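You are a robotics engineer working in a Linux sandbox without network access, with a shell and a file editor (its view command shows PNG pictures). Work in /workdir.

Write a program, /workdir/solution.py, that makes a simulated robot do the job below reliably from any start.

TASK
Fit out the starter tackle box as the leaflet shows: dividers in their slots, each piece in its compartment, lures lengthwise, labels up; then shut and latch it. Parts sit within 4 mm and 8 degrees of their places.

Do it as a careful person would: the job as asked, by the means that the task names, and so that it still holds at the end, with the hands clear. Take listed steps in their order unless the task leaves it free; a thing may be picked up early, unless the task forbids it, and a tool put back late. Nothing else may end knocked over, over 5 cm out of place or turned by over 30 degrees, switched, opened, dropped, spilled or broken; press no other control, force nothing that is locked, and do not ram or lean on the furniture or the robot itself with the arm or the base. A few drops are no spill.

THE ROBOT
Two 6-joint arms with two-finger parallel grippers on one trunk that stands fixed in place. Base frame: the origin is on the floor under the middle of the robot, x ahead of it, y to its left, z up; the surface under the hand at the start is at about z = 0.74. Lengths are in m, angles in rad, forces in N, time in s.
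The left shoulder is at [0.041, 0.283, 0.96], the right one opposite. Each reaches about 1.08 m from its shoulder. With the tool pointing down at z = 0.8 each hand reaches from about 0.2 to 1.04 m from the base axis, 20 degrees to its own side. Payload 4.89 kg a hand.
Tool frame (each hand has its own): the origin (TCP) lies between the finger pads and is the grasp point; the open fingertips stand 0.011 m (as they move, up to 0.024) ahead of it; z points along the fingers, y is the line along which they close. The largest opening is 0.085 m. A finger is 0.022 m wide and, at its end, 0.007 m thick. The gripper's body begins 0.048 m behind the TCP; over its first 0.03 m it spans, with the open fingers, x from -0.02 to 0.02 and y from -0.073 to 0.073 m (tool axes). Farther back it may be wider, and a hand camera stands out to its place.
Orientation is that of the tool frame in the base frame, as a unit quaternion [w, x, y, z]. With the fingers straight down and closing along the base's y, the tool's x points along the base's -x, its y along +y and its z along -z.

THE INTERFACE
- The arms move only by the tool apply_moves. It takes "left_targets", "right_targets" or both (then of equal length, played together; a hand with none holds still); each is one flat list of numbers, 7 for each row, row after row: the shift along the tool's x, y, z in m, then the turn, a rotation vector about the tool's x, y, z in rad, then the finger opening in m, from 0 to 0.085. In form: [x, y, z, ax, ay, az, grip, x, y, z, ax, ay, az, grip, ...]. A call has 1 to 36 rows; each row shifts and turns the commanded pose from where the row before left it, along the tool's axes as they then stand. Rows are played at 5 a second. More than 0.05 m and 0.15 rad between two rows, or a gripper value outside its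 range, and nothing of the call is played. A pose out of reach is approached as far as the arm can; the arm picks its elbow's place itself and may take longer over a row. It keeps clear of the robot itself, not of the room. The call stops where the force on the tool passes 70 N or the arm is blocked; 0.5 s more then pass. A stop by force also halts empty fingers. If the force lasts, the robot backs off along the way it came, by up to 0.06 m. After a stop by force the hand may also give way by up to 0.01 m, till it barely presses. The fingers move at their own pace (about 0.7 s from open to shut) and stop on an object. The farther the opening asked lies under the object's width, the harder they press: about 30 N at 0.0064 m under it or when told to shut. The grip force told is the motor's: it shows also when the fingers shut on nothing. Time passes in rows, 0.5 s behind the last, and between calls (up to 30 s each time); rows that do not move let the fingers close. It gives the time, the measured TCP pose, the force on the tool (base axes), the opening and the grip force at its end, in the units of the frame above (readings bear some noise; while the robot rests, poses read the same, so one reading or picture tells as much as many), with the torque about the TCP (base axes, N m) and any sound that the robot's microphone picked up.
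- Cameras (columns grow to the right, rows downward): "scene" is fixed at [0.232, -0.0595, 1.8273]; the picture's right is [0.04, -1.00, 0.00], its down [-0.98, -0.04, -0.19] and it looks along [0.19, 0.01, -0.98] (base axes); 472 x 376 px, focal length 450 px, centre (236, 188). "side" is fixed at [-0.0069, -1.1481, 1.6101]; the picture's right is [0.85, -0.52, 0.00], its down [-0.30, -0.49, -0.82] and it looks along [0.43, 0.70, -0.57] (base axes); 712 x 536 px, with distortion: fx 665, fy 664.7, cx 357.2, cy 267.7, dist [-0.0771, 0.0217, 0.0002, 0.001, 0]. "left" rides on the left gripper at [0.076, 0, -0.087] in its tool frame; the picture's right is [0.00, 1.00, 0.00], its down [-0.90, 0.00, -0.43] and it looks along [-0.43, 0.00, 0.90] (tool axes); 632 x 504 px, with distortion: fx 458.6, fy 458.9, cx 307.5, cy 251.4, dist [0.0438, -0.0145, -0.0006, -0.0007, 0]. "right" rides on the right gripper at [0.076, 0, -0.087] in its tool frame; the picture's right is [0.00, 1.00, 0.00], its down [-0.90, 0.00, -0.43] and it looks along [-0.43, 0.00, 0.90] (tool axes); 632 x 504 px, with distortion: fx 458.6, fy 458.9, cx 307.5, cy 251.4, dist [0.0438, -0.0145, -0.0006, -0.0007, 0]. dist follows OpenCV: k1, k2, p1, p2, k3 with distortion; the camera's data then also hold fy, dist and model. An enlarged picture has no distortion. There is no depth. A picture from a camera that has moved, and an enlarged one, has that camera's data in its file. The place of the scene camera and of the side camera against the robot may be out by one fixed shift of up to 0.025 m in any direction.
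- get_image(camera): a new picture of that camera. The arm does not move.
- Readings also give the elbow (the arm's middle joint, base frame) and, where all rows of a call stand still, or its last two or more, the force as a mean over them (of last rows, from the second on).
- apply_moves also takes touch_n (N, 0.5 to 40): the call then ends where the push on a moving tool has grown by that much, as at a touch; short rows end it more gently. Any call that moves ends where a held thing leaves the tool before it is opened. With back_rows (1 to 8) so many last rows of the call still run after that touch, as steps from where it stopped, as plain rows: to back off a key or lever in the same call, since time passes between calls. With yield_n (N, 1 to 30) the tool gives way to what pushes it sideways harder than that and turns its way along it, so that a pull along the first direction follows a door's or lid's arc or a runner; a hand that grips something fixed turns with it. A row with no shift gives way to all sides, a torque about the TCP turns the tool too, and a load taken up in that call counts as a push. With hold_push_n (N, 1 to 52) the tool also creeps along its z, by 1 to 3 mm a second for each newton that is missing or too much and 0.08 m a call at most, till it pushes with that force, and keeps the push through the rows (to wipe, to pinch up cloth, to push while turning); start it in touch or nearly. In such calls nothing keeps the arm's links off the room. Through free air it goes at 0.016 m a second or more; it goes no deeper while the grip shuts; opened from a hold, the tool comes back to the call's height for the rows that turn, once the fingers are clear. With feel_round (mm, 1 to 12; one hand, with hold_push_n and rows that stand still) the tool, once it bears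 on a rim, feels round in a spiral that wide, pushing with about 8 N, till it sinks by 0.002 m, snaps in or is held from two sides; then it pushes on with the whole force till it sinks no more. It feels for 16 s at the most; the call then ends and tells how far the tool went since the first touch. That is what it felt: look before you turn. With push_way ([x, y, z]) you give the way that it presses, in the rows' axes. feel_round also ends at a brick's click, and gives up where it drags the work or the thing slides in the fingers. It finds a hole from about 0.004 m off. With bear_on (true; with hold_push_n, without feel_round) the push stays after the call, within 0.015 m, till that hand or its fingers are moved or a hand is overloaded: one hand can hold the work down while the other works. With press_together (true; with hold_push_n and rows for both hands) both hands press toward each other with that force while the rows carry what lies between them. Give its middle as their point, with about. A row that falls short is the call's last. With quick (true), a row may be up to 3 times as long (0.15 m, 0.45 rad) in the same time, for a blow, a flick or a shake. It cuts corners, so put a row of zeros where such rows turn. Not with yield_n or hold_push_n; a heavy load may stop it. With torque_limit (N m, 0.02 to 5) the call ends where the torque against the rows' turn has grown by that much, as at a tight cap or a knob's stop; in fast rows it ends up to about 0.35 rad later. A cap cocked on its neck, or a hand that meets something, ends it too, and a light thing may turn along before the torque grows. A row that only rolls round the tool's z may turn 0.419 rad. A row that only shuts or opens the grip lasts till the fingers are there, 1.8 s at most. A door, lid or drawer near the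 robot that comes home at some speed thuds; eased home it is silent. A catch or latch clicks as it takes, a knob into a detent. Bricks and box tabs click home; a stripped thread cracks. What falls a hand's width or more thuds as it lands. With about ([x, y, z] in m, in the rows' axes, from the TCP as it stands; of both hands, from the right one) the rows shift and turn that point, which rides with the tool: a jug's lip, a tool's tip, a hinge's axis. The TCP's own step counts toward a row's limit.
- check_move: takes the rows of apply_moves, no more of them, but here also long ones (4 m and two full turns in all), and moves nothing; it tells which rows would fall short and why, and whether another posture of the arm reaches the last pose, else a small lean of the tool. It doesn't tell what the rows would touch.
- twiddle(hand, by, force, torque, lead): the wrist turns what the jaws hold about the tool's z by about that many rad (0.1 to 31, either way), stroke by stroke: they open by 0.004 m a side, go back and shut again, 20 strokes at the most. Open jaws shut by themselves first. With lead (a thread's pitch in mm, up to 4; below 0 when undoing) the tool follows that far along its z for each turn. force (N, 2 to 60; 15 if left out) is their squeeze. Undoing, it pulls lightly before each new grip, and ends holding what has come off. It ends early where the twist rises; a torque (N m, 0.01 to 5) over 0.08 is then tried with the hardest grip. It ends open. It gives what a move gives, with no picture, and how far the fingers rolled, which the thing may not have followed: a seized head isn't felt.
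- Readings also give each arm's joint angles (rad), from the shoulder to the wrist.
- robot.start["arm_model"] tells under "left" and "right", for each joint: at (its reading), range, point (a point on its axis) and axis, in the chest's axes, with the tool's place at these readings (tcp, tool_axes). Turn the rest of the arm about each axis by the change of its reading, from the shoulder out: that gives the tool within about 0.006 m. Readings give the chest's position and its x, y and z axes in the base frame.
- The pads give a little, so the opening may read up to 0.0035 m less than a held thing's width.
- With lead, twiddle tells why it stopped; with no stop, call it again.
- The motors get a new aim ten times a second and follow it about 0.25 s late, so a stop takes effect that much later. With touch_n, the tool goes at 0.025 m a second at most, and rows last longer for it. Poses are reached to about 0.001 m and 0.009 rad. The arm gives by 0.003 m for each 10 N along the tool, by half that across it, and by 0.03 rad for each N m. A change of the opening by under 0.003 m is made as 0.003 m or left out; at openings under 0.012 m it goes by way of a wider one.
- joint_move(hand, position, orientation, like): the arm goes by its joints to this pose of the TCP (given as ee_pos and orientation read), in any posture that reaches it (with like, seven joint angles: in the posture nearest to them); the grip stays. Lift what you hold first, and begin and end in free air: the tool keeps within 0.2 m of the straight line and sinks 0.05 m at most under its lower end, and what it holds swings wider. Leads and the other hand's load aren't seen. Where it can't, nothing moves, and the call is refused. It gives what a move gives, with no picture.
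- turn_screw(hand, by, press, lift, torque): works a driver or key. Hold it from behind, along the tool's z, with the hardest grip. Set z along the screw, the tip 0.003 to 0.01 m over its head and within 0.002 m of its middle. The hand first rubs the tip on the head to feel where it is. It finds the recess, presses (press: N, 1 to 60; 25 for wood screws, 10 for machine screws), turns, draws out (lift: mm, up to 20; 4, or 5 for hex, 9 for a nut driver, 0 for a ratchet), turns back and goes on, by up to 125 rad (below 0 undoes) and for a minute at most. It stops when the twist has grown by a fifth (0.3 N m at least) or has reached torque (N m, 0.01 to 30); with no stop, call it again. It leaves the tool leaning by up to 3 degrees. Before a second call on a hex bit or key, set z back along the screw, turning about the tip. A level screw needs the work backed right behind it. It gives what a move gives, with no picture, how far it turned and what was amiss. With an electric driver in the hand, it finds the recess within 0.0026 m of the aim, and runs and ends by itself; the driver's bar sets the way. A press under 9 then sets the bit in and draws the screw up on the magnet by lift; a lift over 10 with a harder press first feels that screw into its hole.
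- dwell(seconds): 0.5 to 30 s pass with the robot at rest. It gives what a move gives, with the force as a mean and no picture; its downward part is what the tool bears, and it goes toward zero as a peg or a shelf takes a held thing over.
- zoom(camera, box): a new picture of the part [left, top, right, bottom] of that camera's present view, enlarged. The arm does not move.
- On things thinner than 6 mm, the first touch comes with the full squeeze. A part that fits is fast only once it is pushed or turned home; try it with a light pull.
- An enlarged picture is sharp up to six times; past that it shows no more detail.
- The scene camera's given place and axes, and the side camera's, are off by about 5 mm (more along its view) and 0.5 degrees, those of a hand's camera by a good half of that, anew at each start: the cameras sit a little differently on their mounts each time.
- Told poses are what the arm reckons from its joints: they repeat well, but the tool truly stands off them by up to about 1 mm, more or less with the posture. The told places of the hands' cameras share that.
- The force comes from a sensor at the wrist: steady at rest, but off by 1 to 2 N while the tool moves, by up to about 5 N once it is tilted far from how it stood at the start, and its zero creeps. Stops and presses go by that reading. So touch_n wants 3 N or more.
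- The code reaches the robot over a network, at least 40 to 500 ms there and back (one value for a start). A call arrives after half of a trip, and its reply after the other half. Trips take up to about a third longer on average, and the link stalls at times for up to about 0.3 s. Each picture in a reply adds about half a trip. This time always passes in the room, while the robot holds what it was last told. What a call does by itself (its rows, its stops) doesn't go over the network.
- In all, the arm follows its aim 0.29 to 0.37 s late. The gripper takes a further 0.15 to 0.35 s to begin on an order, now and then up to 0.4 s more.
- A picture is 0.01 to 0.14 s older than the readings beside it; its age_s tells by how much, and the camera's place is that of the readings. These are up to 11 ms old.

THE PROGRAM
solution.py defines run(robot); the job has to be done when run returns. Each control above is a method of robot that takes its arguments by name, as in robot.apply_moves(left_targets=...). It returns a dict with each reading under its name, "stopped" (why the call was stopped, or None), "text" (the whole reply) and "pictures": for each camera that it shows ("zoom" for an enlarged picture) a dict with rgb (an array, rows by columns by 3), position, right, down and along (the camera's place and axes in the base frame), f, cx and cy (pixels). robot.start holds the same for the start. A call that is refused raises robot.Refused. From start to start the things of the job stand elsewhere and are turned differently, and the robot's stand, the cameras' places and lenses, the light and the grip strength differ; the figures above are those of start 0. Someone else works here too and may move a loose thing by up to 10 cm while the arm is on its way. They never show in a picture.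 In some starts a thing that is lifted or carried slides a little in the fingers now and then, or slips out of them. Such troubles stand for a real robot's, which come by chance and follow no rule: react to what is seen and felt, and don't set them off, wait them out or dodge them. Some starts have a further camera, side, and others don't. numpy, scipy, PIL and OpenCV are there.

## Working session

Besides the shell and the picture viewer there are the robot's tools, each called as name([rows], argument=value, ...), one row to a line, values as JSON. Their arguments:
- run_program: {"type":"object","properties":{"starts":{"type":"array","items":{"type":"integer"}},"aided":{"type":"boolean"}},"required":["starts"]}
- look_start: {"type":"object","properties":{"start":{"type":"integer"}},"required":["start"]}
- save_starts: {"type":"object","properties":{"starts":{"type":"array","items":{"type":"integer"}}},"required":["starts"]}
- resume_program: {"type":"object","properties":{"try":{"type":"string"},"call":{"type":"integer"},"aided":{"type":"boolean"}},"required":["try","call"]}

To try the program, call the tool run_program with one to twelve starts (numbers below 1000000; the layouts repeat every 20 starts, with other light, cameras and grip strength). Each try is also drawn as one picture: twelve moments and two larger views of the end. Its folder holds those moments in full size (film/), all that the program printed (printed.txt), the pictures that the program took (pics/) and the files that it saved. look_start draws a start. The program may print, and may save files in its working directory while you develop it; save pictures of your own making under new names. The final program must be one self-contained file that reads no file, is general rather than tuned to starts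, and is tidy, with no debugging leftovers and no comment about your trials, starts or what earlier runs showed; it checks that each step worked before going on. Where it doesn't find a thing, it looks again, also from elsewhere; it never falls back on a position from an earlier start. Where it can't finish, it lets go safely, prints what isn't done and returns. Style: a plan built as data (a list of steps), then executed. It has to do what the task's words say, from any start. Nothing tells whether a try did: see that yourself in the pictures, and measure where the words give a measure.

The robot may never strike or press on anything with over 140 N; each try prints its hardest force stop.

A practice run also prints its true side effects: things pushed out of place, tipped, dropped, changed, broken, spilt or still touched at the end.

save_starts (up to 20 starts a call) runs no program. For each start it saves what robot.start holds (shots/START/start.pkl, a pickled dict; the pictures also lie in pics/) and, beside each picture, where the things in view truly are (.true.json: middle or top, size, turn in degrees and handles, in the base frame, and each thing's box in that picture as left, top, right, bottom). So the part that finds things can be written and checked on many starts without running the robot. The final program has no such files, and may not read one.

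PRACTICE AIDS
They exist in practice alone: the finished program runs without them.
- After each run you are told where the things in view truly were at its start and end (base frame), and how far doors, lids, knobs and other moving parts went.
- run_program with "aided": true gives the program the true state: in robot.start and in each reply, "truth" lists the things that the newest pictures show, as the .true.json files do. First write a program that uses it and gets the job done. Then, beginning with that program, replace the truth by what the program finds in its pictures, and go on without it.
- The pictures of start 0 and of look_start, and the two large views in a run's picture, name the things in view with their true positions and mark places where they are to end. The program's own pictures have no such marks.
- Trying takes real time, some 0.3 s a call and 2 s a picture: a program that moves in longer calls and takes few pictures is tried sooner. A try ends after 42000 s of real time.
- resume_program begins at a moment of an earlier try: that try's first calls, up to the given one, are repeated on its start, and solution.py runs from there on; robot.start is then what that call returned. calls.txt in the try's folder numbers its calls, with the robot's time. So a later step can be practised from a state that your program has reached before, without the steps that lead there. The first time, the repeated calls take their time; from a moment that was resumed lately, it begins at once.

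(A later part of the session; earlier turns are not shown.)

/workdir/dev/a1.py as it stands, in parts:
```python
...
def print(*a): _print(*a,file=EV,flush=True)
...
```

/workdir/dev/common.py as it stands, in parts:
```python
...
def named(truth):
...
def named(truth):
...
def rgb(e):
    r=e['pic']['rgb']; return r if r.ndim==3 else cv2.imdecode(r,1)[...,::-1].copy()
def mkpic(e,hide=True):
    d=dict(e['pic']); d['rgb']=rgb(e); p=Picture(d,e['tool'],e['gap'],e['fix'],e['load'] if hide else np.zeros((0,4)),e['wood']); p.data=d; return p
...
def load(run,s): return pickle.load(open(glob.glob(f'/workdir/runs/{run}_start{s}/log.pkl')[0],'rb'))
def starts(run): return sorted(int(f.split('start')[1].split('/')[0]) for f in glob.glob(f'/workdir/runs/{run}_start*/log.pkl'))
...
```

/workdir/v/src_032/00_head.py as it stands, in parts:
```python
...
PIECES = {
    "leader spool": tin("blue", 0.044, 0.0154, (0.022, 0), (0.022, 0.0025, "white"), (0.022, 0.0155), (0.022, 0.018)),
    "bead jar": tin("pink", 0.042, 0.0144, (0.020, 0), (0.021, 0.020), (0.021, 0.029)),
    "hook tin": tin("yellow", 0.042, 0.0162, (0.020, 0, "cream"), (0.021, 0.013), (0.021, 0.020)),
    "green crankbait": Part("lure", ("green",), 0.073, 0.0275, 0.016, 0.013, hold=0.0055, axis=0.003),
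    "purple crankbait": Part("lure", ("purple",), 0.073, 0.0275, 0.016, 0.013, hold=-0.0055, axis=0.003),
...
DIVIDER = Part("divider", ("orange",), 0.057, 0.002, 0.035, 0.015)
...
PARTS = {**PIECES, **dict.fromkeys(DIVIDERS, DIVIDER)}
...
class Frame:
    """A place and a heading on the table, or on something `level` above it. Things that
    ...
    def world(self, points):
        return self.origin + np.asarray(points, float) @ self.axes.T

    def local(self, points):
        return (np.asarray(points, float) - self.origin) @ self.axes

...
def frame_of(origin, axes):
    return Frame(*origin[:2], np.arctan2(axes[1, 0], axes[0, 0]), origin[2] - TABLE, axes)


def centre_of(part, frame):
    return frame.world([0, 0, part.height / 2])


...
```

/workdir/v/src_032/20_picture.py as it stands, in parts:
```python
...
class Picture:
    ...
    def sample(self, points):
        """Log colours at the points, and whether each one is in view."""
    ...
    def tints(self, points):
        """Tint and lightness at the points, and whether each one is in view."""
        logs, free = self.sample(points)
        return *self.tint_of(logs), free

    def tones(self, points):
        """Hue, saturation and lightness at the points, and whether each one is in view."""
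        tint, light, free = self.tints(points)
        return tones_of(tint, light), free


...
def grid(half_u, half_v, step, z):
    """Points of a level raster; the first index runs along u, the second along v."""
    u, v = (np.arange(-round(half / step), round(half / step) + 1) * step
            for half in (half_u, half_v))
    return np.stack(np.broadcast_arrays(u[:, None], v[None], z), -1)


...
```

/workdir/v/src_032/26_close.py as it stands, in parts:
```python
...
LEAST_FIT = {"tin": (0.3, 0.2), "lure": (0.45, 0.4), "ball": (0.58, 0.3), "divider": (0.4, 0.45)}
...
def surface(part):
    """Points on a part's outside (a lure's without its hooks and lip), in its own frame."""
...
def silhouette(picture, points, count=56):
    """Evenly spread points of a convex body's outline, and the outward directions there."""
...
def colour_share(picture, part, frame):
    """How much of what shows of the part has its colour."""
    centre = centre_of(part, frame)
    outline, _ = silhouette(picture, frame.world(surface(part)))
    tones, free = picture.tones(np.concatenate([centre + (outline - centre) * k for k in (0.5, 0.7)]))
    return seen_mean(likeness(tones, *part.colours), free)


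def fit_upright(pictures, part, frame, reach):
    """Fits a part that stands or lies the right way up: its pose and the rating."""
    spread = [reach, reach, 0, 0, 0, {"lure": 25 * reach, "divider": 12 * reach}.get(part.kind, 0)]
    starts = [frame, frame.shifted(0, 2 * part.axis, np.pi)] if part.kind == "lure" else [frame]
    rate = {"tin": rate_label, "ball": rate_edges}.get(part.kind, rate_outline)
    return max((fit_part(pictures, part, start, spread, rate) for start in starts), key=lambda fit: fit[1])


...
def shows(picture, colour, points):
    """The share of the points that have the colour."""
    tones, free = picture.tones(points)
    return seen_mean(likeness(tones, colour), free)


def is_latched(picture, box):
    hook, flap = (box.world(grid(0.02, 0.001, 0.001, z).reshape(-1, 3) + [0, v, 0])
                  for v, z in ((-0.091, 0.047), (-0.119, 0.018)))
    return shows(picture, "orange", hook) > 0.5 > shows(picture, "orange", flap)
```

```bash
cd /workdir && cat src/*.py dev/a2.py > solution.py && OMP_NUM_THREADS=1 timeout 500 python dev/t_smoke.py 0 2>&1 | tail -5; cat dev/fin.py dev/ev.py
```

```text
213 green  151 [ 235. -175.    8.] ['right lure way 0 lean 0 lid 136 room 20.0'] 0s
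214 leader 90 [-87.  71.  26.] ['left wheel way 1 lean 0 lid 136 room 5.6', 'meeting'] 2s
214 bead j 90 [-84.  -2.  25.] ['right wheel way 1 lean 0 lid 136 room 4.9', 'meeting'] 3s
214 popper 26 [ 15. -63.  24.] ['drag [-28.  -1.] -30', ' to be drawn clear'] 11s
214 purple 180 [-68. -53.  12.] ['in place'] 0s
# final errors from the last logged picture with truth
exec(open('/workdir/dev/common.py').read())
for s in starts(sys.argv[1]):
    L=load(sys.argv[1],s); T={}
    for e in L[-3:]: T.update(named(e['truth']))
    if 'box' not in T: print(s,'no box'); continue
    b=tframe(T['box']); T0=named(L[0]['truth']); E={n:np.hypot(*(b.local(T[n]['centre'])[:2]-PLACES[n][:2]))*1e3 for n in PIECES if n in T}
    print(s,'box moved %.0f'%(np.linalg.norm(b.xy-tframe(T0['box']).xy)*1e3),len(E),' '.join('%s %.1f'%(n[:6],v) for n,v in sorted(E.items(),key=lambda x:-x[1])[:3]))
import sys,glob,re,collections
for f in sorted(glob.glob(f'/workdir/runs/{sys.argv[1]}_start*/events.txt')):
    s=f.split('start')[1].split('/')[0]
    if len(sys.argv)>2 and s not in sys.argv[2:]: continue
    C=collections.Counter(); last=''
    for l in open(f):
        l=l.rstrip()
        if ' > ' in l: last=l.split()[0]; continue
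        if l.startswith('  '):
            m=re.search(r'(MISS \w+ \w+|ALLERR \w+ \w*|LOCERR \w+ \w*|BOX False.*|heard: (?!click).*|STOP (?!.*(sank|held from)).{0,70}|Error.*)',l)
            if m: C[m[1][:80]]+=1
        elif l: C[l[:130]]+=1
    print('==',s,'t',last,'; '.join(k+(f' x{n}' if n>1 else '') for k,n in C.items()))
```

run_program(starts=[236,238,240,241,242,243,244,245], aided=true)

```text
start 236: the program ran to its end; ended at 893 s after 486 calls; force stops 0; side effects: none; picture: runs/033_start236/film.png
truly, at the start (base frame, m): starter tackle box middle [0.557, -0.078, 0.76], turned 35.0 degrees; divider middle [0.581, 0.28, 0.762], turned -88.0 degrees; divider middle [0.582, 0.246, 0.762], turned -88.0 degrees; divider middle [0.583, 0.212, 0.762], turned -88.0 degrees; divider middle [0.584, 0.178, 0.762], turned -88.0 degrees; divider middle [0.585, 0.144, 0.762], turned -88.0 degrees; divider middle [0.586, 0.11, 0.762], turned -88.0 degrees; leader spool middle [0.411, 0.185, 0.749], turned -48.0 degrees; popper middle [0.663, -0.389, 0.749], turned 103.0 degrees; split shot tin middle [0.424, 0.277, 0.75], turned 1.0 degrees; bead jar middle [0.348, 0.351, 0.754], turned 150.0 degrees; bobber middle [0.439, -0.287, 0.756], turned 16.0 degrees; crankbait middle [0.355, -0.224, 0.748], turned -133.0 degrees; crankbait middle [0.479, -0.385, 0.748], turned -65.0 degrees; cannonball sinker middle [0.33, -0.155, 0.753], turned -155.0 degrees; hook tin middle [0.73, 0.235, 0.75], turned 39.0 degrees
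truly, at the end (base frame, m): starter tackle box middle [0.554, -0.078, 0.76], turned 34.0 degrees; divider middle [0.474, -0.058, 0.761], turned -146.0 degrees; divider middle [0.565, 0.004, 0.761], turned -146.0 degrees; divider middle [0.508, -0.109, 0.761], turned -146.0 degrees; divider middle [0.569, -0.067, 0.761], turned -146.0 degrees; divider middle [0.573, -0.139, 0.761], turned -146.0 degrees; divider middle [0.634, -0.097, 0.761], turned -145.0 degrees; leader spool middle [0.451, -0.073, 0.753], turned 163.0 degrees; popper middle [0.519, -0.027, 0.753], turned 34.0 degrees; split shot tin middle [0.588, 0.02, 0.754], turned -54.0 degrees; bead jar middle [0.485, -0.125, 0.758], turned 153.0 degrees; bobber middle [0.539, -0.089, 0.76], turned -11.0 degrees; crankbait middle [0.608, -0.04, 0.752], turned 34.0 degrees; crankbait middle [0.534, -0.164, 0.752], turned 35.0 degrees; cannonball sinker middle [0.603, -0.115, 0.757], turned 152.0 degrees; hook tin middle [0.657, -0.083, 0.754], turned 36.0 degrees

start 238: the program ran to its end; ended at 769 s after 456 calls; force stops 0; side effects: none; picture: runs/033_start238/film.png
truly, at the start (base frame, m): starter tackle box middle [0.554, -0.144, 0.76], turned -114.0 degrees; divider middle [0.554, 0.25, 0.762], turned -70.0 degrees; divider middle [0.565, 0.218, 0.762], turned -70.0 degrees; divider middle [0.576, 0.186, 0.762], turned -70.0 degrees; divider middle [0.588, 0.154, 0.762], turned -70.0 degrees; divider middle [0.599, 0.121, 0.762], turned -70.0 degrees; divider middle [0.61, 0.089, 0.762], turned -70.0 degrees; leader spool middle [0.41, 0.11, 0.749], turned -96.0 degrees; popper middle [0.562, -0.379, 0.749], turned 133.0 degrees; split shot tin middle [0.754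, 0.023, 0.75], turned 97.0 degrees; bead jar middle [0.739, 0.198, 0.754], turned -71.0 degrees; bobber middle [0.516, -0.457, 0.756], turned -66.0 degrees; crankbait middle [0.561, -0.574, 0.748], turned -29.0 degrees; crankbait middle [0.44, -0.363, 0.748], turned -178.0 degrees; cannonball sinker middle [0.423, -0.496, 0.753], turned 124.0 degrees; hook tin middle [0.455, 0.251, 0.75], turned -18.0 degrees
truly, at the end (base frame, m): starter tackle box middle [0.551, -0.143, 0.76], turned -113.0 degrees; divider middle [0.629, -0.116, 0.761], turned -113.0 degrees; divider middle [0.586, -0.217, 0.761], turned -113.0 degrees; divider middle [0.573, -0.093, 0.761], turned -113.0 degrees; divider middle [0.544, -0.16, 0.761], turned -113.0 degrees; divider middle [0.502, -0.102, 0.761], turned -113.0 degrees; divider middle [0.474, -0.17, 0.761], turned -113.0 degrees; leader spool middle [0.639, -0.092, 0.753], turned -125.0 degrees; popper middle [0.607, -0.167, 0.753], turned -113.0 degrees; split shot tin middle [0.574, -0.242, 0.754], turned 91.0 degrees; bead jar middle [0.584, -0.067, 0.758], turned -64.0 degrees; bobber middle [0.558, -0.127, 0.76], turned -90.0 degrees; crankbait middle [0.525, -0.203, 0.752], turned -113.0 degrees; crankbait middle [0.519, -0.061, 0.752], turned -115.0 degrees; cannonball sinker middle [0.486, -0.135, 0.757], turned 101.0 degrees; hook tin middle [0.462, -0.195, 0.754], turned -7.0 degrees

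start 240: the program ran to its end; ended at 1436 s after 712 calls; force stops 0; side effects: none; picture: runs/033_start240/film.png
truly, at the start (base frame, m): starter tackle box middle [0.495, -0.094, 0.76], turned -110.0 degrees; divider middle [0.53, 0.255, 0.762], turned -90.0 degrees; divider middle [0.53, 0.221, 0.762], turned -90.0 degrees; divider middle [0.53, 0.187, 0.762], turned -90.0 degrees; divider middle [0.53, 0.153, 0.762], turned -90.0 degrees; divider middle [0.53, 0.119, 0.762], turned -90.0 degrees; divider middle [0.53, 0.085, 0.762], turned -90.0 degrees; leader spool middle [0.417, 0.203, 0.749], turned 67.0 degrees; popper middle [0.588, -0.504, 0.749], turned 14.0 degrees; split shot tin middle [0.385, 0.097, 0.75], turned -139.0 degrees; bead jar middle [0.615, 0.186, 0.754], turned -73.0 degrees; bobber middle [0.615, -0.28, 0.756], turned -121.0 degrees; crankbait middle [0.452, -0.296, 0.748], turned 112.0 degrees; crankbait middle [0.313, -0.195, 0.748], turned -27.0 degrees; cannonball sinker middle [0.465, -0.431, 0.753], turned -106.0 degrees; hook tin middle [0.305, 0.007, 0.75], turned -106.0 degrees
truly, at the end (base frame, m): starter tackle box middle [0.515, -0.101, 0.76], turned -110.0 degrees; divider middle [0.592, -0.07, 0.761], turned -110.0 degrees; divider middle [0.554, -0.174, 0.761], turned -110.0 degrees; divider middle [0.534, -0.049, 0.761], turned -110.0 degrees; divider middle [0.509, -0.118, 0.761], turned -110.0 degrees; divider middle [0.464, -0.063, 0.761], turned -110.0 degrees; divider middle [0.439, -0.133, 0.761], turned -110.0 degrees; leader spool middle [0.6, -0.043, 0.753], turned 46.0 degrees; popper middle [0.571, -0.123, 0.753], turned -110.0 degrees; split shot tin middle [0.543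, -0.197, 0.754], turned -163.0 degrees; bead jar middle [0.541, -0.022, 0.758], turned -61.0 degrees; bobber middle [0.522, -0.083, 0.76], turned -141.0 degrees; crankbait middle [0.494, -0.162, 0.752], turned -110.0 degrees; crankbait middle [0.481, -0.019, 0.752], turned -111.0 degrees; cannonball sinker middle [0.452, -0.097, 0.757], turned -127.0 degrees; hook tin middle [0.428, -0.158, 0.754], turned -91.0 degrees

start 241: the program ran to its end; ended at 984 s after 491 calls; force stops 0; side effects: none; picture: runs/033_start241/film.png
truly, at the start (base frame, m): starter tackle box middle [0.661, -0.011, 0.76], turned 4.0 degrees; divider middle [0.554, 0.315, 0.762], turned -58.0 degrees; divider middle [0.572, 0.286, 0.762], turned -58.0 degrees; divider middle [0.59, 0.257, 0.762], turned -58.0 degrees; divider middle [0.608, 0.228, 0.762], turned -58.0 degrees; divider middle [0.626, 0.2, 0.762], turned -58.0 degrees; divider middle [0.644, 0.171, 0.762], turned -58.0 degrees; leader spool middle [0.5, 0.012, 0.749], turned 80.0 degrees; popper middle [0.391, -0.331, 0.749], turned 132.0 degrees; split shot tin middle [0.377, 0.074, 0.75], turned -130.0 degrees; bead jar middle [0.322, 0.194, 0.754], turned 3.0 degrees; bobber middle [0.624, -0.285, 0.756], turned 32.0 degrees; crankbait middle [0.394, -0.024, 0.748], turned 174.0 degrees; crankbait middle [0.492, -0.069, 0.748], turned -112.0 degrees; cannonball sinker middle [0.528, -0.388, 0.753], turned 5.0 degrees; hook tin middle [0.427, 0.2, 0.75], turned 143.0 degrees
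truly, at the end (base frame, m): starter tackle box middle [0.665, -0.019, 0.76], turned 7.0 degrees; divider middle [0.603, 0.035, 0.761], turned 7.0 degrees; divider middle [0.712, 0.048, 0.761], turned 7.0 degrees; divider middle [0.61, -0.026, 0.761], turned -173.0 degrees; divider middle [0.683, -0.017, 0.761], turned -173.0 degrees; divider middle [0.654, -0.082, 0.761], turned -173.0 degrees; divider middle [0.726, -0.074, 0.761], turned -173.0 degrees; leader spool middle [0.577, 0.034, 0.753], turned 115.0 degrees; popper middle [0.658, 0.041, 0.753], turned 7.0 degrees; split shot tin middle [0.738, 0.049, 0.754], turned 151.0 degrees; bead jar middle [0.583, -0.03, 0.758], turned 10.0 degrees; bobber middle [0.645, -0.021, 0.76], turned -51.0 degrees; crankbait middle [0.729, -0.011, 0.752], turned 7.0 degrees; crankbait middle [0.607, -0.087, 0.752], turned 6.0 degrees; cannonball sinker middle [0.689, -0.076, 0.757], turned -81.0 degrees; hook tin middle [0.754, -0.073, 0.754], turned 133.0 degrees

start 242: the program ran to its end; ended at 973 s after 471 calls; force stops 0; side effects: none; picture: runs/033_start242/film.png
truly, at the start (base frame, m): starter tackle box middle [0.63, -0.043, 0.76], turned 149.0 degrees; divider middle [0.607, 0.323, 0.762], turned -67.0 degrees; divider middle [0.62, 0.292, 0.762], turned -67.0 degrees; divider middle [0.633, 0.26, 0.762], turned -67.0 degrees; divider middle [0.646, 0.229, 0.762], turned -67.0 degrees; divider middle [0.659, 0.198, 0.762], turned -67.0 degrees; divider middle [0.673, 0.166, 0.762], turned -67.0 degrees; leader spool middle [0.505, 0.289, 0.749], turned 148.0 degrees; popper middle [0.424, -0.368, 0.749], turned 89.0 degrees; split shot tin middle [0.476, 0.15, 0.75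], turned 20.0 degrees; bead jar middle [0.439, -0.015, 0.754], turned 52.0 degrees; bobber middle [0.623, -0.246, 0.756], turned -64.0 degrees; crankbait middle [0.792, -0.301, 0.748], turned 79.0 degrees; crankbait middle [0.622, -0.455, 0.748], turned -119.0 degrees; cannonball sinker middle [0.502, -0.281, 0.753], turned -169.0 degrees; hook tin middle [0.858, 0.213, 0.75], turned 55.0 degrees
truly, at the end (base frame, m): starter tackle box middle [0.633, -0.033, 0.76], turned 149.0 degrees; divider middle [0.648, -0.113, 0.761], turned -31.0 degrees; divider middle [0.554, -0.056, 0.761], turned -31.0 degrees; divider middle [0.679, -0.062, 0.761], turned -31.0 degrees; divider middle [0.617, -0.024, 0.761], turned -31.0 degrees; divider middle [0.68, 0.01, 0.761], turned -32.0 degrees; divider middle [0.618, 0.048, 0.761], turned -31.0 degrees; leader spool middle [0.671, -0.127, 0.753], turned 19.0 degrees; popper middle [0.602, -0.086, 0.753], turned 148.0 degrees; split shot tin middle [0.529, -0.043, 0.754], turned 82.0 degrees; bead jar middle [0.703, -0.074, 0.758], turned 54.0 degrees; bobber middle [0.648, -0.043, 0.76], turned -5.0 degrees; crankbait middle [0.578, 0.001, 0.752], turned 148.0 degrees; crankbait middle [0.719, -0.015, 0.752], turned 148.0 degrees; cannonball sinker middle [0.647, 0.027, 0.757], turned -111.0 degrees; hook tin middle [0.593, 0.063, 0.754], turned 56.0 degrees

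start 243: the program ran to its end; ended at 949 s after 485 calls; force stops 0; side effects: none; picture: runs/033_start243/film.png
truly, at the start (base frame, m): starter tackle box middle [0.584, -0.101, 0.76], turned -139.0 degrees; divider middle [0.697, 0.253, 0.762], turned -89.0 degrees; divider middle [0.698, 0.219, 0.762], turned -89.0 degrees; divider middle [0.699, 0.185, 0.762], turned -89.0 degrees; divider middle [0.699, 0.151, 0.762], turned -89.0 degrees; divider middle [0.7, 0.117, 0.762], turned -89.0 degrees; divider middle [0.701, 0.083, 0.762], turned -89.0 degrees; leader spool middle [0.795, 0.177, 0.749], turned 86.0 degrees; popper middle [0.566, -0.285, 0.749], turned 173.0 degrees; split shot tin middle [0.695, 0.314, 0.75], turned 168.0 degrees; bead jar middle [0.531, 0.283, 0.754], turned -19.0 degrees; bobber middle [0.799, -0.016, 0.756], turned -32.0 degrees; crankbait middle [0.701, -0.535, 0.748], turned -73.0 degrees; crankbait middle [0.498, -0.391, 0.748], turned 54.0 degrees; cannonball sinker middle [0.431, -0.37, 0.753], turned -168.0 degrees; hook tin middle [0.511, 0.143, 0.75], turned -140.0 degrees
truly, at the end (base frame, m): starter tackle box middle [0.582, -0.097, 0.76], turned -137.0 degrees; divider middle [0.664, -0.105, 0.761], turned -137.0 degrees; divider middle [0.583, -0.179, 0.761], turned -137.0 degrees; divider middle [0.623, -0.06, 0.761], turned -137.0 degrees; divider middle [0.568, -0.109, 0.761], turned -137.0 degrees; divider middle [0.554, -0.04, 0.761], turned -137.0 degrees; divider middle [0.5, -0.089, 0.761], turned -137.0 degrees; leader spool middle [0.685, -0.086, 0.753], turned 36.0 degrees; popper middle [0.623, -0.142, 0.753], turned -138.0 degrees; split shot tin middle [0.562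, -0.197, 0.754], turned 34.0 degrees; bead jar middle [0.644, -0.042, 0.758], turned -4.0 degrees; bobber middle [0.596, -0.084, 0.76], turned -81.0 degrees; crankbait middle [0.536, -0.14, 0.752], turned -138.0 degrees; crankbait middle [0.587, -0.008, 0.752], turned -139.0 degrees; cannonball sinker middle [0.525, -0.063, 0.757], turned 144.0 degrees; hook tin middle [0.48, -0.107, 0.754], turned -127.0 degrees

start 244: the program ran to its end; ended at 1010 s after 537 calls; force stops 0; side effects: none; picture: runs/033_start244/film.png
truly, at the start (base frame, m): starter tackle box middle [0.493, -0.057, 0.76], turned -179.0 degrees; divider middle [0.48, 0.3, 0.762], turned -101.0 degrees; divider middle [0.473, 0.266, 0.762], turned -101.0 degrees; divider middle [0.467, 0.233, 0.762], turned -101.0 degrees; divider middle [0.46, 0.2, 0.762], turned -101.0 degrees; divider middle [0.454, 0.166, 0.762], turned -101.0 degrees; divider middle [0.447, 0.133, 0.762], turned -101.0 degrees; leader spool middle [0.381, 0.393, 0.749], turned -64.0 degrees; popper middle [0.549, -0.394, 0.749], turned -132.0 degrees; split shot tin middle [0.631, 0.412, 0.75], turned 7.0 degrees; bead jar middle [0.325, 0.234, 0.754], turned 35.0 degrees; bobber middle [0.332, -0.135, 0.756], turned 113.0 degrees; crankbait middle [0.354, -0.219, 0.748], turned -113.0 degrees; crankbait middle [0.303, 0.014, 0.748], turned -155.0 degrees; cannonball sinker middle [0.336, -0.339, 0.753], turned -179.0 degrees; hook tin middle [0.326, 0.146, 0.75], turned 17.0 degrees
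truly, at the end (base frame, m): starter tackle box middle [0.49, -0.058, 0.76], turned -178.0 degrees; divider middle [0.546, -0.117, 0.761], turned -178.0 degrees; divider middle [0.436, -0.12, 0.761], turned -178.0 degrees; divider middle [0.545, -0.056, 0.761], turned -178.0 degrees; divider middle [0.472, -0.058, 0.761], turned -179.0 degrees; divider middle [0.507, 0.004, 0.761], turned -178.0 degrees; divider middle [0.433, 0.001, 0.761], turned -178.0 degrees; leader spool middle [0.574, -0.116, 0.753], turned -149.0 degrees; popper middle [0.549, -0.394, 0.749], turned -132.0 degrees; split shot tin middle [0.408, -0.121, 0.754], turned -76.0 degrees; bead jar middle [0.573, -0.055, 0.758], turned 34.0 degrees; bobber middle [0.508, -0.056, 0.76], turned 24.0 degrees; crankbait middle [0.425, -0.06, 0.752], turned -179.0 degrees; crankbait middle [0.553, 0.004, 0.752], turned 180.0 degrees; cannonball sinker middle [0.469, 0.003, 0.757], turned -178.0 degrees; hook tin middle [0.405, 0.002, 0.754], turned 16.0 degrees

start 245: the program ran to its end; ended at 1024 s after 507 calls; force stops 0; side effects: none; picture: runs/033_start245/film.png
truly, at the start (base frame, m): starter tackle box middle [0.642, -0.098, 0.76], turned -12.0 degrees; divider middle [0.737, 0.279, 0.762], turned -103.0 degrees; divider middle [0.73, 0.246, 0.762], turned -103.0 degrees; divider middle [0.722, 0.212, 0.762], turned -103.0 degrees; divider middle [0.715, 0.179, 0.762], turned -103.0 degrees; divider middle [0.708, 0.146, 0.762], turned -103.0 degrees; divider middle [0.7, 0.113, 0.762], turned -103.0 degrees; leader spool middle [0.536, 0.136, 0.749], turned -53.0 degrees; popper middle [0.583, -0.492, 0.749], turned -174.0 degrees; split shot tin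 middle [0.44, -0.093, 0.75], turned -163.0 degrees; bead jar middle [0.583, 0.257, 0.754], turned -77.0 degrees; bobber middle [0.446, -0.206, 0.756], turned 24.0 degrees; crankbait middle [0.538, -0.307, 0.748], turned 57.0 degrees; crankbait middle [0.451, -0.308, 0.748], turned 76.0 degrees; cannonball sinker middle [0.81, -0.303, 0.753], turned 47.0 degrees; hook tin middle [0.429, 0.123, 0.75], turned -112.0 degrees
truly, at the end (base frame, m): starter tackle box middle [0.639, -0.109, 0.76], turned -11.0 degrees; divider middle [0.597, -0.039, 0.761], turned -11.0 degrees; divider middle [0.705, -0.06, 0.761], turned -11.0 degrees; divider middle [0.585, -0.098, 0.761], turned -11.0 degrees; divider middle [0.657, -0.113, 0.761], turned -11.0 degrees; divider middle [0.609, -0.166, 0.761], turned -11.0 degrees; divider middle [0.681, -0.18, 0.761], turned -11.0 degrees; leader spool middle [0.57, -0.034, 0.753], turned 93.0 degrees; popper middle [0.651, -0.049, 0.753], turned -13.0 degrees; split shot tin middle [0.732, -0.066, 0.754], turned -85.0 degrees; bead jar middle [0.558, -0.093, 0.758], turned -90.0 degrees; bobber middle [0.62, -0.105, 0.76], turned 103.0 degrees; crankbait middle [0.701, -0.121, 0.752], turned -12.0 degrees; crankbait middle [0.561, -0.155, 0.752], turned -13.0 degrees; cannonball sinker middle [0.645, -0.171, 0.757], turned 125.0 degrees; hook tin middle [0.708, -0.185, 0.754], turned -122.0 degrees
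```

```bash
cd /workdir && python dev/ev.py 033; python dev/fin.py 033
```

```text
== 236 t 848 BOX False 0.0 shows_in_slot; STOP stopped in row 2 (right hand): the held thing left the tool; the comma; LOCERR popper ; BOX False 0.0 check_box; The box is fitted out, shut and latched.
== 238 t 725 STOP stopped in row 4 (left hand): the held thing left the tool; the comman; stow divider 2: the divider 2 has not come along; BOX False 0.0 shows_in_slot x2; BOX False 0.0 check_box x2; The box is fitted out, shut and latched.
== 240 t 1429 BOX False 0.0 shows_in_slot x3; BOX False 0.0 check_box x4; MISS leader spool x4; stow leader spool: the leader spool is no longer where it was; latch: the latch has not taken x9; The box is fitted out, shut and latched.
== 241 t 936 BOX False 0.0 check_box x3; BOX False 0.0 examine_upright x2; The box is fitted out, shut and latched.
== 242 t 906 STOP stopped in row 3 (left hand): the held thing left the tool; the comman; BOX False 0.0 check_box; The box is fitted out, shut and latched.
== 243 t 904 BOX False 0.0 shows_in_slot x2; stow divider 4: the divider 4 does not stand in its slot; BOX False 0.0 check_box x2; STOP stopped in row 4 (left hand): the held thing left the tool; the comman; STOP stopped in row 2 (left hand): the held thing left the tool; the comman; LOCERR popper ; MISS purple crankbait x3; stow purple crankbait: the purple crankbait is no longer where it was; The box is fitted out, shut and latched.
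== 244 t 807 MISS popper 1 x18; stow popper: the popper is no longer where it was x18; MISS popper 2 x6; Not done: stow popper, stow sinker, stow bobber, stow purple crankbait, stow green crankbait, stow hook tin, stow bead jar, stow s
== 245 t 970 BOX False 0.0 check_box; MISS purple crankbait x3; stow purple crankbait: the purple crankbait is no longer where it was; The box is fitted out, shut and latched.
236 box moved 3 9 sinker 3.4 green  2.1 split  1.3
238 box moved 3 9 sinker 2.0 purple 1.5 leader 1.3
240 box moved 21 9 split  2.7 bead j 2.6 popper 1.7
241 box moved 9 9 hook t 3.6 split  3.1 leader 2.9
242 box moved 10 9 sinker 2.4 split  1.8 bead j 1.8
243 box moved 4 9 sinker 2.8 bead j 2.1 hook t 1.7
244 box moved 3 9 popper 280.9 hook t 1.9 split  1.8
245 box moved 11 9 purple 3.5 sinker 1.4 green  1.2
```

```bash
cd /workdir && grep -n -m1 -A16 "> stow popper" runs/033_start244/events.txt; grep -A60 "> latch" runs/033_start240/events.txt | head -70; cat dev/common.py dev/t_lat.py
```

```text
45:502 > stow popper
46-  502 pick right lure 0 lean 0  room 20.0
47-  509 MISS popper 1
48-stow popper: the popper is no longer where it was
49-  516 pick right lure 0 lean 0  room 20.0
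50-  521 MISS popper 1
51-stow popper: the popper is no longer where it was
52-  529 pick right lure 0 lean 0  room 20.0
53-  534 MISS popper 1
54-stow popper: the popper is no longer where it was
55-  542 pick right lure 0 lean 0  room 20.0
56-  546 MISS popper 1
57-stow popper: the popper is no longer where it was
58-  554 pick right lure 0 lean 0  room 20.0
59-  559 MISS popper 1
60-stow popper: the popper is no longer where it was
61-  566 pick right lure 0 lean 0  room 20.0
884 > latch
  914 heard: click
  927 BOX True 2.9 look_at_box
latch: the latch has not taken
  988 BOX True 4.1 look_at_box
latch: the latch has not taken
  1050 BOX True 2.4 look_at_box
latch: the latch has not taken
  1052 BOX True 2.6 look_at_box
  1111 BOX True 4.0 look_at_box
latch: the latch has not taken
latch: the latch has not taken
latch: the latch has not taken
  1299 BOX True 2.2 look_at_box
latch: the latch has not taken
latch: the latch has not taken
  1425 BOX True 4.0 look_at_box
latch: the latch has not taken
1429 > latch
The box is fitted out, shut and latched.
import sys,time; sys.path.insert(0,'/workdir')
import tools; exec(tools.src())
np.set_printoptions(precision=2,suppress=True,linewidth=170)
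def named(truth):
    out={}; k=0; c=0
    for t in truth:
        n=t['name']
        if n=='divider': n=f'divider {k}'; k+=1
        elif n=='crankbait': n=('green crankbait','purple crankbait')[c]; c+=1
        elif 'box' in n: n='box'
        elif 'sinker' in n: n='sinker'
        out[n]=t
    return out
def tframe(t): return Frame(*t['centre'][:2],np.radians(t['yaw']))
def surveys():
    for run in ('008','012'):
        for s,L in tools.logs(run).items():
            yield s,[Picture(e['pic'],e['tool'],e['gap']) for e in L if e['name']=='survey'],named(L[0]['truth'])
def named(truth):
    out={}; k=1; c=0
    for t in truth:
        n=t['name']
        if n=='divider': n=f'divider {k}'; k+=1
        elif n=='crankbait': n=('green crankbait','purple crankbait')[c]; c+=1
        elif n.endswith('tackle box'): n='box'
        elif 'sinker' in n: n='sinker'
        out[n]=t
    return out
def rgb(e):
    r=e['pic']['rgb']; return r if r.ndim==3 else cv2.imdecode(r,1)[...,::-1].copy()
def mkpic(e,hide=True):
    d=dict(e['pic']); d['rgb']=rgb(e); p=Picture(d,e['tool'],e['gap'],e['fix'],e['load'] if hide else np.zeros((0,4)),e['wood']); p.data=d; return p
import glob,pickle
def load(run,s): return pickle.load(open(glob.glob(f'/workdir/runs/{run}_start{s}/log.pkl')[0],'rb'))
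def starts(run): return sorted(int(f.split('start')[1].split('/')[0]) for f in glob.glob(f'/workdir/runs/{run}_start*/log.pkl'))
def relog(run,s):
    L=load(run,s)
    for hand in HANDS:
        E=[e for e in L if e['hand']==hand]; S=[e for e in E if e['name'] in('views_of_table','survey_pictures')][:5 if run!='020' else 4]
        w=np.median([mkpic({**e,'wood':None}).table for e in S],0)
        for e in E: e['wood']=w
    return L
def fake(run,s,e,L):
    """a Job in the state of log entry e"""
    class R: start=tools.start(0)
    job=Job(R()); room=pickle.load(open(glob.glob(f'/workdir/runs/{run}_start{s}/room.pkl')[0],'rb'))
    job.table=(Frame(*room['table'][0],0),room['table'][1]); job.leaflet=Frame(*room['leaflet']); job.box=Frame(*e['box'])
    T={}
    for x in L:
        if x['time']<=e['time'] and len([t for t in x['truth'] if t['name']=='divider'])==6: T.update(named(x['truth']))
    T0=named(L[0]['truth']); job.rack=Frame(*np.mean([T0[n]['centre'][:2] for n in DIVIDERS],0),np.radians(T0['divider 1']['yaw']))
    for n in PARTS:
        t=T[n]; job.seen[n]=Frame(*t['centre'][:2],np.radians(t['yaw'])+np.pi/2*(n in DIVIDERS),t['foot_top_z'][0]-TABLE)
    for h in HANDS: job.arms.aim[h]=PARK[h].copy()
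    job.arms.aim[e['hand']]=e['tool'].copy()
    return job
def state(run,s,e,L=None):
    class R: start=tools.start(0)
    job=Job(R()); room=pickle.load(open(glob.glob(f'/workdir/runs/{run}_start{s}/room.pkl')[0],'rb'))
    job.table=(Frame(*room['table'][0],0),room['table'][1]); job.leaflet=Frame(*room['leaflet']); job.box=Frame(*e['box'])
    job.seen={n:frame_of(*v) for n,v in e['seen'].items()}; job.arms.aim={h:PARK[h].copy() for h in HANDS}; job.lid=e['lid']
    if e.get('rack'): job.rack=Frame(*e['rack'])
    elif L: T0=named(L[0]['truth']); job.rack=Frame(*np.mean([T0[n]['centre'][:2] for n in DIVIDERS],0),np.radians(T0['divider 1']['yaw']))
    return job
exec(open('/workdir/dev/common.py').read())
L=[e for e in load(sys.argv[1],int(sys.argv[2])) if e['part']=='latch']; ims=[]
for e in L:
    B=tframe(named(e['truth'])['box']); print(e['time'],e['hand'],B.xy*1e3,np.degrees(B.yaw),Frame(*e['box']).xy*1e3); ims.append(cv2.resize(rgb(e)[...,::-1],None,fx=.7,fy=.7,interpolation=cv2.INTER_AREA))
cv2.imwrite('/workdir/v/o.png',np.hstack(ims[:4]))
```

```bash
cd /workdir && cat > dev/x.py <<'E'
exec(open('/workdir/dev/common.py').read())
L=[e for e in load('033',240) if e['part']=='latch']; ims=[]
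for e in L[:2]+L[3:4]+L[5:6]+L[-3:-1]:
    print(e['time'],e['hand'],e['name'],is_latched(mkpic(e),Frame(*e['box']))); ims.append(cv2.resize(rgb(e)[...,::-1],None,fx=.8,fy=.8,interpolation=cv2.INTER_AREA))
for e in L:
    p=mkpic(e); box=Frame(*e['box'])
    hook, flap = (box.world(grid(0.02, 0.001, 0.001, z).reshape(-1, 3) + [0, v, 0]) for v, z in ((-0.091, 0.047), (-0.119, 0.018)))
    print('%.0f'%e['time'],e['hand'],'%.2f %.2f'%(shows(p,'orange',hook),shows(p,'orange',flap)),box.local(p.position)*1e3)
cv2.imwrite('/workdir/v/o.png',np.vstack([np.hstack(ims[:3]),np.hstack(ims[3:6])]))
L=[e for e in load('033',244) if e['part']=='popper']; ims=[]
for e in L[:6]:
    print(e['time'],e['hand'],e['name'],e['by'],[np.round(e['seen']['popper'][0],4),np.degrees(frame_of(*e['seen']['popper']).yaw)] if 'popper' in e['seen'] else ''); ims.append(cv2.resize(rgb(e)[...,::-1],None,fx=.8,fy=.8,interpolation=cv2.INTER_AREA))
cv2.imwrite('/workdir/v/o2.png',np.vstack([np.hstack(ims[:3]),np.hstack(ims[3:6])]))
E
OMP_NUM_THREADS=1 python dev/x.py
```

```text
886.5 right look_at_box False
926.9 left look_at_box False
987.7 left look_at_box False
1050.2 left look_at_box False
1364.4 left look_at_box False
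1424.7 left look_at_box True
886 right 0.00 1.00 [  0.72 -94.38 269.75]
927 left 0.08 0.00 [ -2.65 -93.84 267.58]
929 left 0.12 0.00 [ -2.52 -93.69 267.48]
988 left 0.41 0.00 [ -2.41 -93.42 267.99]
990 left 0.11 0.00 [ -2.59 -94.09 267.89]
1050 left 0.04 0.00 [ -2.84 -93.49 268.69]
1052 left 0.00 0.00 [ -2.37 -94.15 268.89]
1111 left 0.52 0.00 [ -2.71 -93.28 268.18]
1113 left 0.02 0.00 [ -2.19 -93.14 268.18]
1174 left 0.02 0.00 [ -2.75 -93.69 268.28]
1176 left 0.00 0.00 [ -3.4  -93.62 268.48]
1236 left 0.33 0.00 [ -2.72 -94.01 267.98]
1239 left 0.02 0.00 [ -3.22 -94.32 268.08]
1299 left 0.00 0.00 [ -3.62 -93.51 268.68]
1302 left 0.00 0.00 [ -3.22 -93.66 268.78]
1362 left 0.02 0.00 [ -3.3  -94.38 268.99]
1364 left 0.00 0.00 [ -3.99 -94.38 268.89]
1425 left 0.62 0.00 [ -2.52 -93.51 267.98]
1432 right 1.00 0.00 [ -0.51 -95.79 267.25]
508.6 right aim_at close_in [array([ 0.55, -0.39,  0.74]), np.float64(-131.64870314820647)]
512.2 right examine_upright examine 
516.5 right examine_upright examine 
521.2 right aim_at close_in [array([ 0.55, -0.39,  0.74]), np.float64(-131.75971661203852)]
524.8 right examine_upright examine 
529.1 right examine_upright examine 
```

View /workdir/v/o.png

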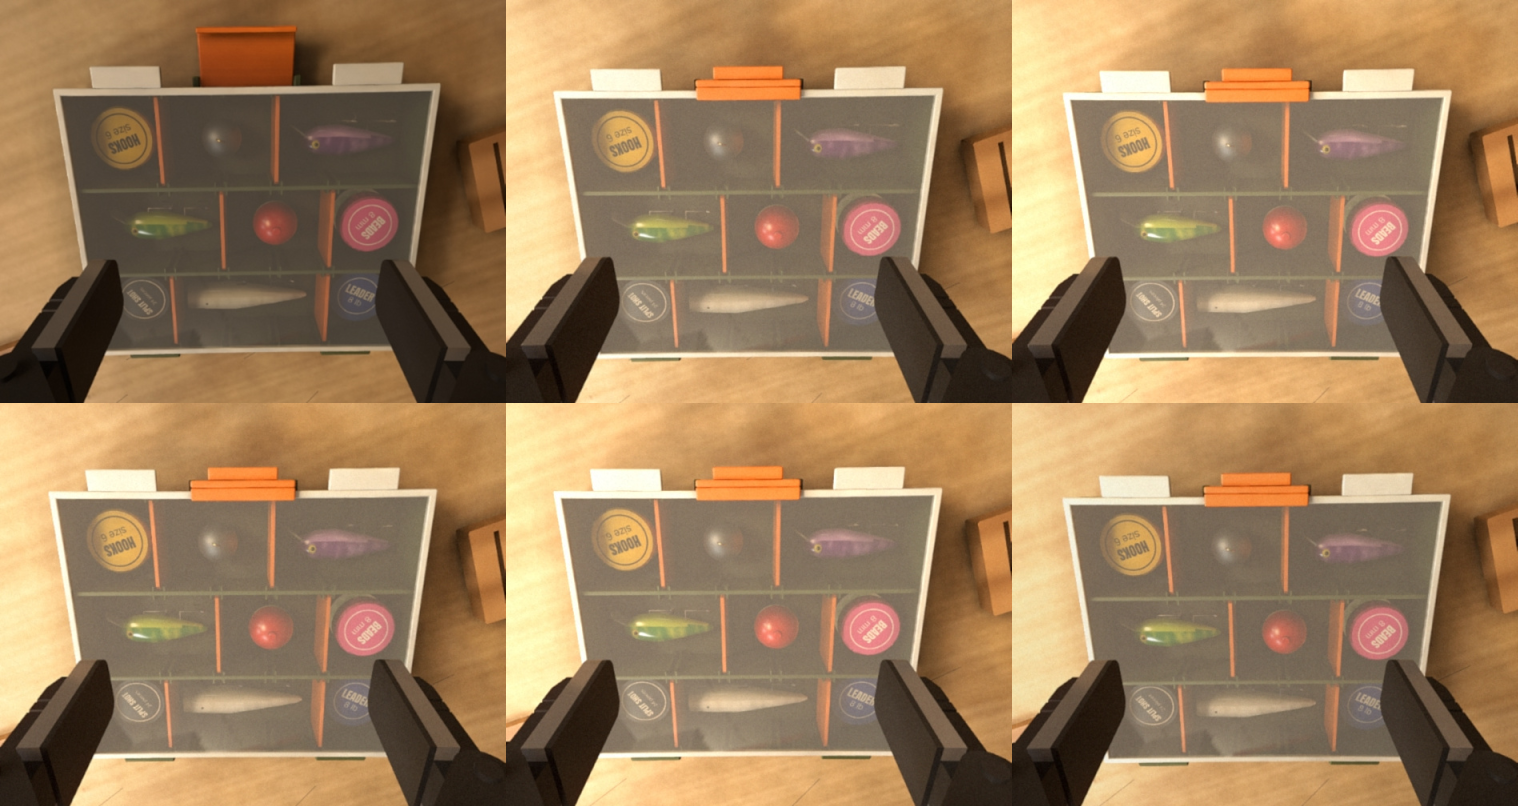

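View /workdir/v/o2.png

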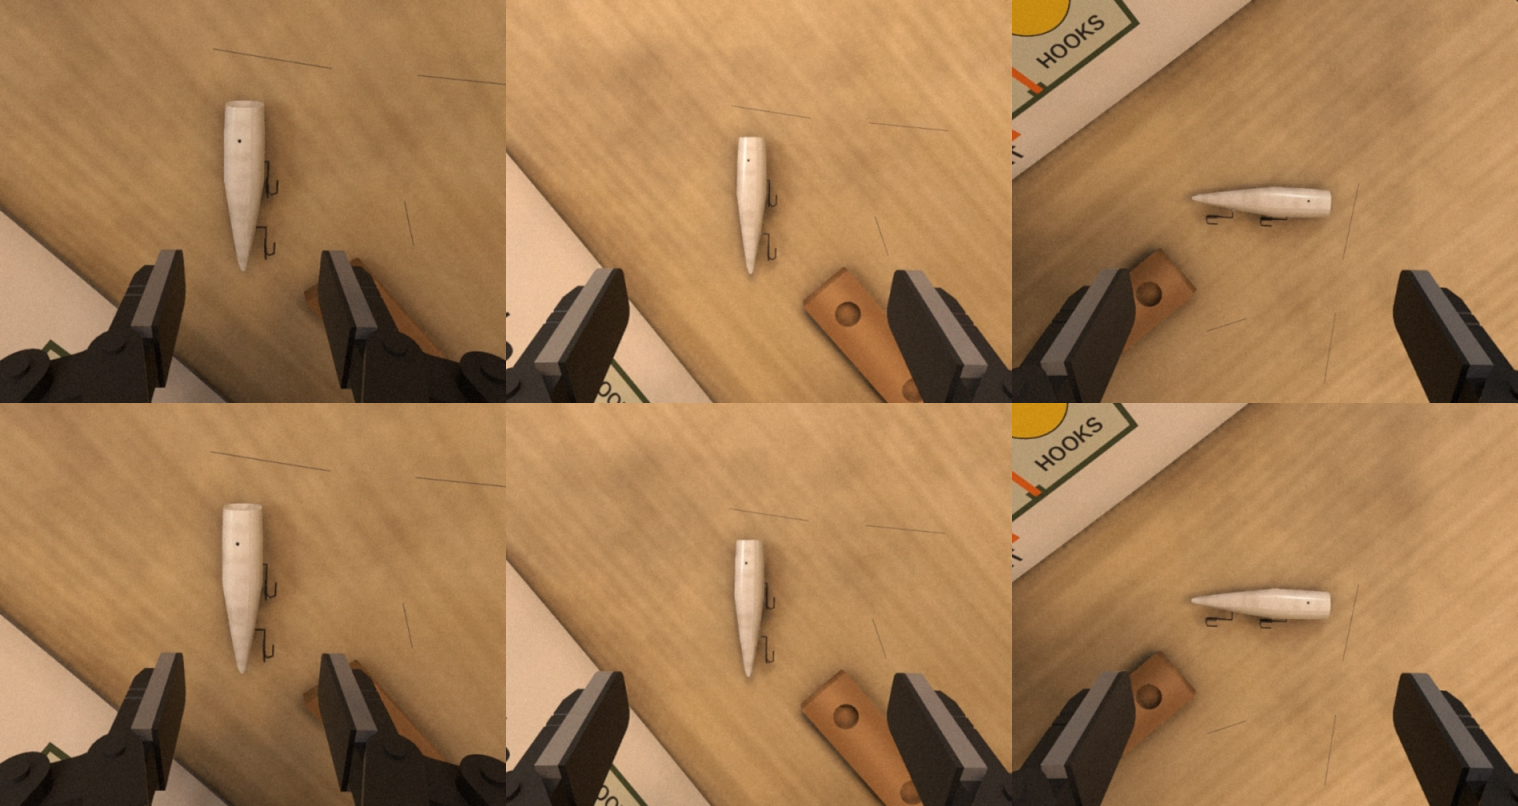

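```bash
cd /workdir && cat > dev/x.py <<'E'
exec(open('/workdir/dev/common.py').read())
L=[e for e in load('033',240) if e['part']=='latch']
for e in L[:3]+L[-2:]:
    p=mkpic(e); box=Frame(*e['box'])
    hook=box.world(grid(0.02, 0.001, 0.001, .047).reshape(-1, 3) + [0, -.091, 0])
    t,f=p.tones(hook); print('%.0f'%e['time'],e['hand'],np.median(t,1),np.exp(p.table)-6,np.exp(np.median(p.sample(hook)[0],0))-6)
L=[e for e in load('033',244) if e['part']=='popper']
fr=frame_of(*L[0]['seen']['popper']); part=PARTS['popper']
for e in L[:6]:
    p=mkpic(e); f,r=fit_upright([p],part,fr,.014); c=centre_of(part,f); o,_=silhouette(p,f.world(surface(part))); pts=np.concatenate([c+(o-c)*k for k in (.5,.7)])
    t,fre=p.tones(pts); print('rating %.2f share %.2f'%(r,colour_share(p,part,f)),np.median(t,1),np.median(p.tints(pts)[0],0),np.exp(p.table)-6,np.exp(e['wood'])-6,np.exp(np.median(p.sample(pts)[0],0))-6)
E
OMP_NUM_THREADS=1 python dev/x.py; ls runs | sed 's/_start.*//' | uniq -c | tail -16; du -sh runs; df -h /workdir | tail -1
```

```text
886 right [79.53  0.08  0.27] [173.61 132.86  86.58] [192.78 169.86 139.69]
927 left [55.18  0.7   0.05] [186.45 137.84  83.02] [253.67 146.47  65.45]
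929 left [53.89  0.67  0.07] [183.06 134.98  81.14] [253.48 144.43  66.99]
1425 left [53.18  0.82 -0.1 ] [181.96 134.35  80.28] [235.05 121.47  47.98]
1432 right [59.92  1.29 -0.43] [178.   136.36  88.72] [213.48  97.18  24.55]
rating 0.57 share 0.26 [57.    0.22  0.12] [0.12 0.18] [171.22 138.88 100.32] [171.22 138.88 100.32] [181.61 151.84 124.76]
rating 0.54 share 0.52 [62.    0.17  0.12] [0.09 0.15] [216.94 169.38 118.25] [171.22 138.88 100.32] [220.92 185.72 152.3 ]
rating 0.50 share 0.47 [62.45  0.18  0.11] [0.09 0.16] [192.62 151.19 107.28] [171.22 138.88 100.32] [197.72 164.05 135.92]
rating 0.55 share 0.27 [56.82  0.21  0.18] [0.12 0.18] [171.22 138.88 100.32] [171.22 138.88 100.32] [193.87 162.66 134.05]
rating 0.53 share 0.52 [60.98  0.17  0.11] [0.09 0.14] [206.18 160.8  111.77] [171.22 138.88 100.32] [211.3  175.28 143.91]
rating 0.51 share 0.48 [63.8   0.18  0.12] [0.09 0.16] [199.82 156.12 111.06] [171.22 138.88 100.32] [206.54 172.47 141.96]
      1 018
      1 019
     12 020
      1 021
     10 022
      2 023
     10 024
      1 025
      1 026
      1 027
      1 028
      6 029
     10 030
     10 031
      6 032
      8 033
7.0G	runs
/dev/vda        252G  8.8G   73G  11% /
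```

```bash
cd /workdir && cat > dev/t_tones.py <<'E'
exec(open('/workdir/dev/common.py').read())
# tones of the parts in close pictures, per start and hand
import collections
R=[]
for run in ('024','029','030','031','032','033'):
    for s in starts(run):
        L=load(run,s); done=set()
        for e in L:
            n=e['part']
            if e['name']!='aim_at' or n not in PARTS or n not in e['seen']: continue
            key=(n if n in PIECES else 'divider',e['hand'])
            if sum(k==key for k,_ in done)>=2: continue
            done.add((key,e['time']))
            T=named(e['truth']); part=PARTS[n]; fr=frame_of(*e['seen'][n])
            if n not in T or np.linalg.norm(T[n]['centre'][:2]-fr.xy)>.012 or T[n]['tilt']>10: continue
            p=mkpic(e); f,r=fit_upright([p],part,fr,.014); c=centre_of(part,f); o,_=silhouette(p,f.world(surface(part))); pts=np.concatenate([c+(o-c)*k for k in (.5,.7)])
            t,fre=p.tones(pts)
            R.append(dict(run=run,s=s,n=key[0],hand=e['hand'],r=r,share=colour_share(p,part,f),tones=np.median(np.array(t)[:,fre],1),table=p.table,wood=e['wood'],err=np.linalg.norm(T[n]['centre'][:2]-f.xy)))
pickle.dump(R,open('/workdir/dev/tones.pkl','wb'))
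for n in [*PIECES,'divider']:
    X=[x for x in R if x['n']==n]; q=lambda v:np.percentile(v,[0,5,50,95,100],axis=0).T
    print(n,len(X),LEAST_FIT[PARTS.get(n,DIVIDER).kind],'\n rating',q([x['r'] for x in X]),'share',q([x['share'] for x in X]),'err',q([x['err']*1e3 for x in X]),'\n tones',*q([x['tones'] for x in X]))
E
OMP_NUM_THREADS=1 timeout 570 python dev/t_tones.py
```

```text
leader spool 90 (0.3, 0.2) 
 rating [0.57 0.99 1.   1.   1.  ] share [0.43 0.67 0.94 0.99 1.  ] err [0.09 0.21 0.7  1.33 1.96] 
 tones [-123.57 -122.76 -119.68 -108.68  -95.13] [0.22 0.3  0.77 0.85 0.89] [-0.64 -0.58 -0.43 -0.24  0.03]
bead jar 91 (0.3, 0.2) 
 rating [0.93 0.99 1.   1.   1.  ] share [0.54 0.77 0.92 0.97 1.  ] err [0.01 0.16 0.67 1.46 1.63] 
 tones [-32.67 -30.29 -26.89 -23.09 -13.5 ] [0.78 0.85 0.92 0.98 1.04] [-0.84 -0.24 -0.05  0.07  0.13]
hook tin 91 (0.3, 0.2) 
 rating [1. 1. 1. 1. 1.] share [0.9  0.93 0.98 1.   1.  ] err [0.19 0.27 0.63 1.22 1.42] 
 tones [80.69 82.64 84.41 85.56 86.05] [1.34 1.61 2.02 2.51 2.7 ] [-0.86 -0.79 -0.58 -0.36 -0.16]
green crankbait 69 (0.45, 0.4) 
 rating [0.7  0.74 0.83 0.89 0.91] share [0.63 0.69 0.82 0.96 0.98] err [0.11 0.33 0.87 1.77 2.19] 
 tones [ 91.62  95.06  97.93 100.11 100.91] [0.97 1.05 1.15 1.33 1.36] [-0.9  -0.6  -0.4  -0.16 -0.12]
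purple crankbait 72 (0.45, 0.4) 
 rating [0.77 0.8  0.83 0.89 0.92] share [0.63 0.76 0.91 1.   1.  ] err [0.12 0.48 1.07 1.82 2.12] 
 tones [-54.75 -53.89 -49.45 -45.8  -42.31] [0.41 0.42 0.49 0.53 0.55] [-0.52 -0.43 -0.15 -0.    0.09]
split shot tin 89 (0.3, 0.2) 
 rating [0.66 1.   1.   1.   1.  ] share [0.35 0.52 0.82 0.92 0.93] err [0.05 0.16 0.74 1.63 1.7 ] 
 tones [-118.89  -65.04   31.24   57.44   66.75] [0.03 0.04 0.06 0.15 0.21] [-1.56 -1.41 -1.2  -0.94 -0.27]
popper 73 (0.45, 0.4) 
 rating [0.55 0.64 0.8  0.94 0.97] share [0.26 0.56 0.88 1.   1.  ] err [0.19 0.4  1.08 1.95 2.91] 
 tones [-143.75   48.02   57.66   81.64   98.01] [0.02 0.04 0.08 0.15 0.22] [-0.19 -0.04  0.24  0.34  0.47]
bobber 100 (0.58, 0.3) 
 rating [0.88 0.9  0.94 0.98 1.01] share [0.8  0.92 0.99 1.   1.  ] err [0.04 0.18 0.78 1.66 1.97] 
 tones [ 7.33 10.25 13.   15.61 18.87] [1.22 1.35 1.46 1.56 1.58] [-1.16 -1.04 -0.85 -0.73 -0.56]
sinker 100 (0.58, 0.3) 
 rating [0.69 0.73 0.81 0.85 0.95] share [0.29 0.57 0.79 0.91 0.95] err [0.18 0.31 0.94 1.61 2.08] 
 tones [-98.91 -13.88  39.68  54.84  56.65] [0.04 0.06 0.09 0.13 0.2 ] [-0.9  -0.87 -0.76 -0.57 -0.2 ]
divider 108 (0.4, 0.45) 
 rating [0.49 0.65 0.79 0.89 0.94] share [0.62 0.96 1.   1.   1.  ] err [0.05 0.23 0.95 2.5  2.93] 
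 tones [51.24 52.91 55.27 57.22 59.55] [0.88 0.98 1.07 1.16 1.34] [-1.24 -1.12 -0.98 -0.83 -0.36]
```

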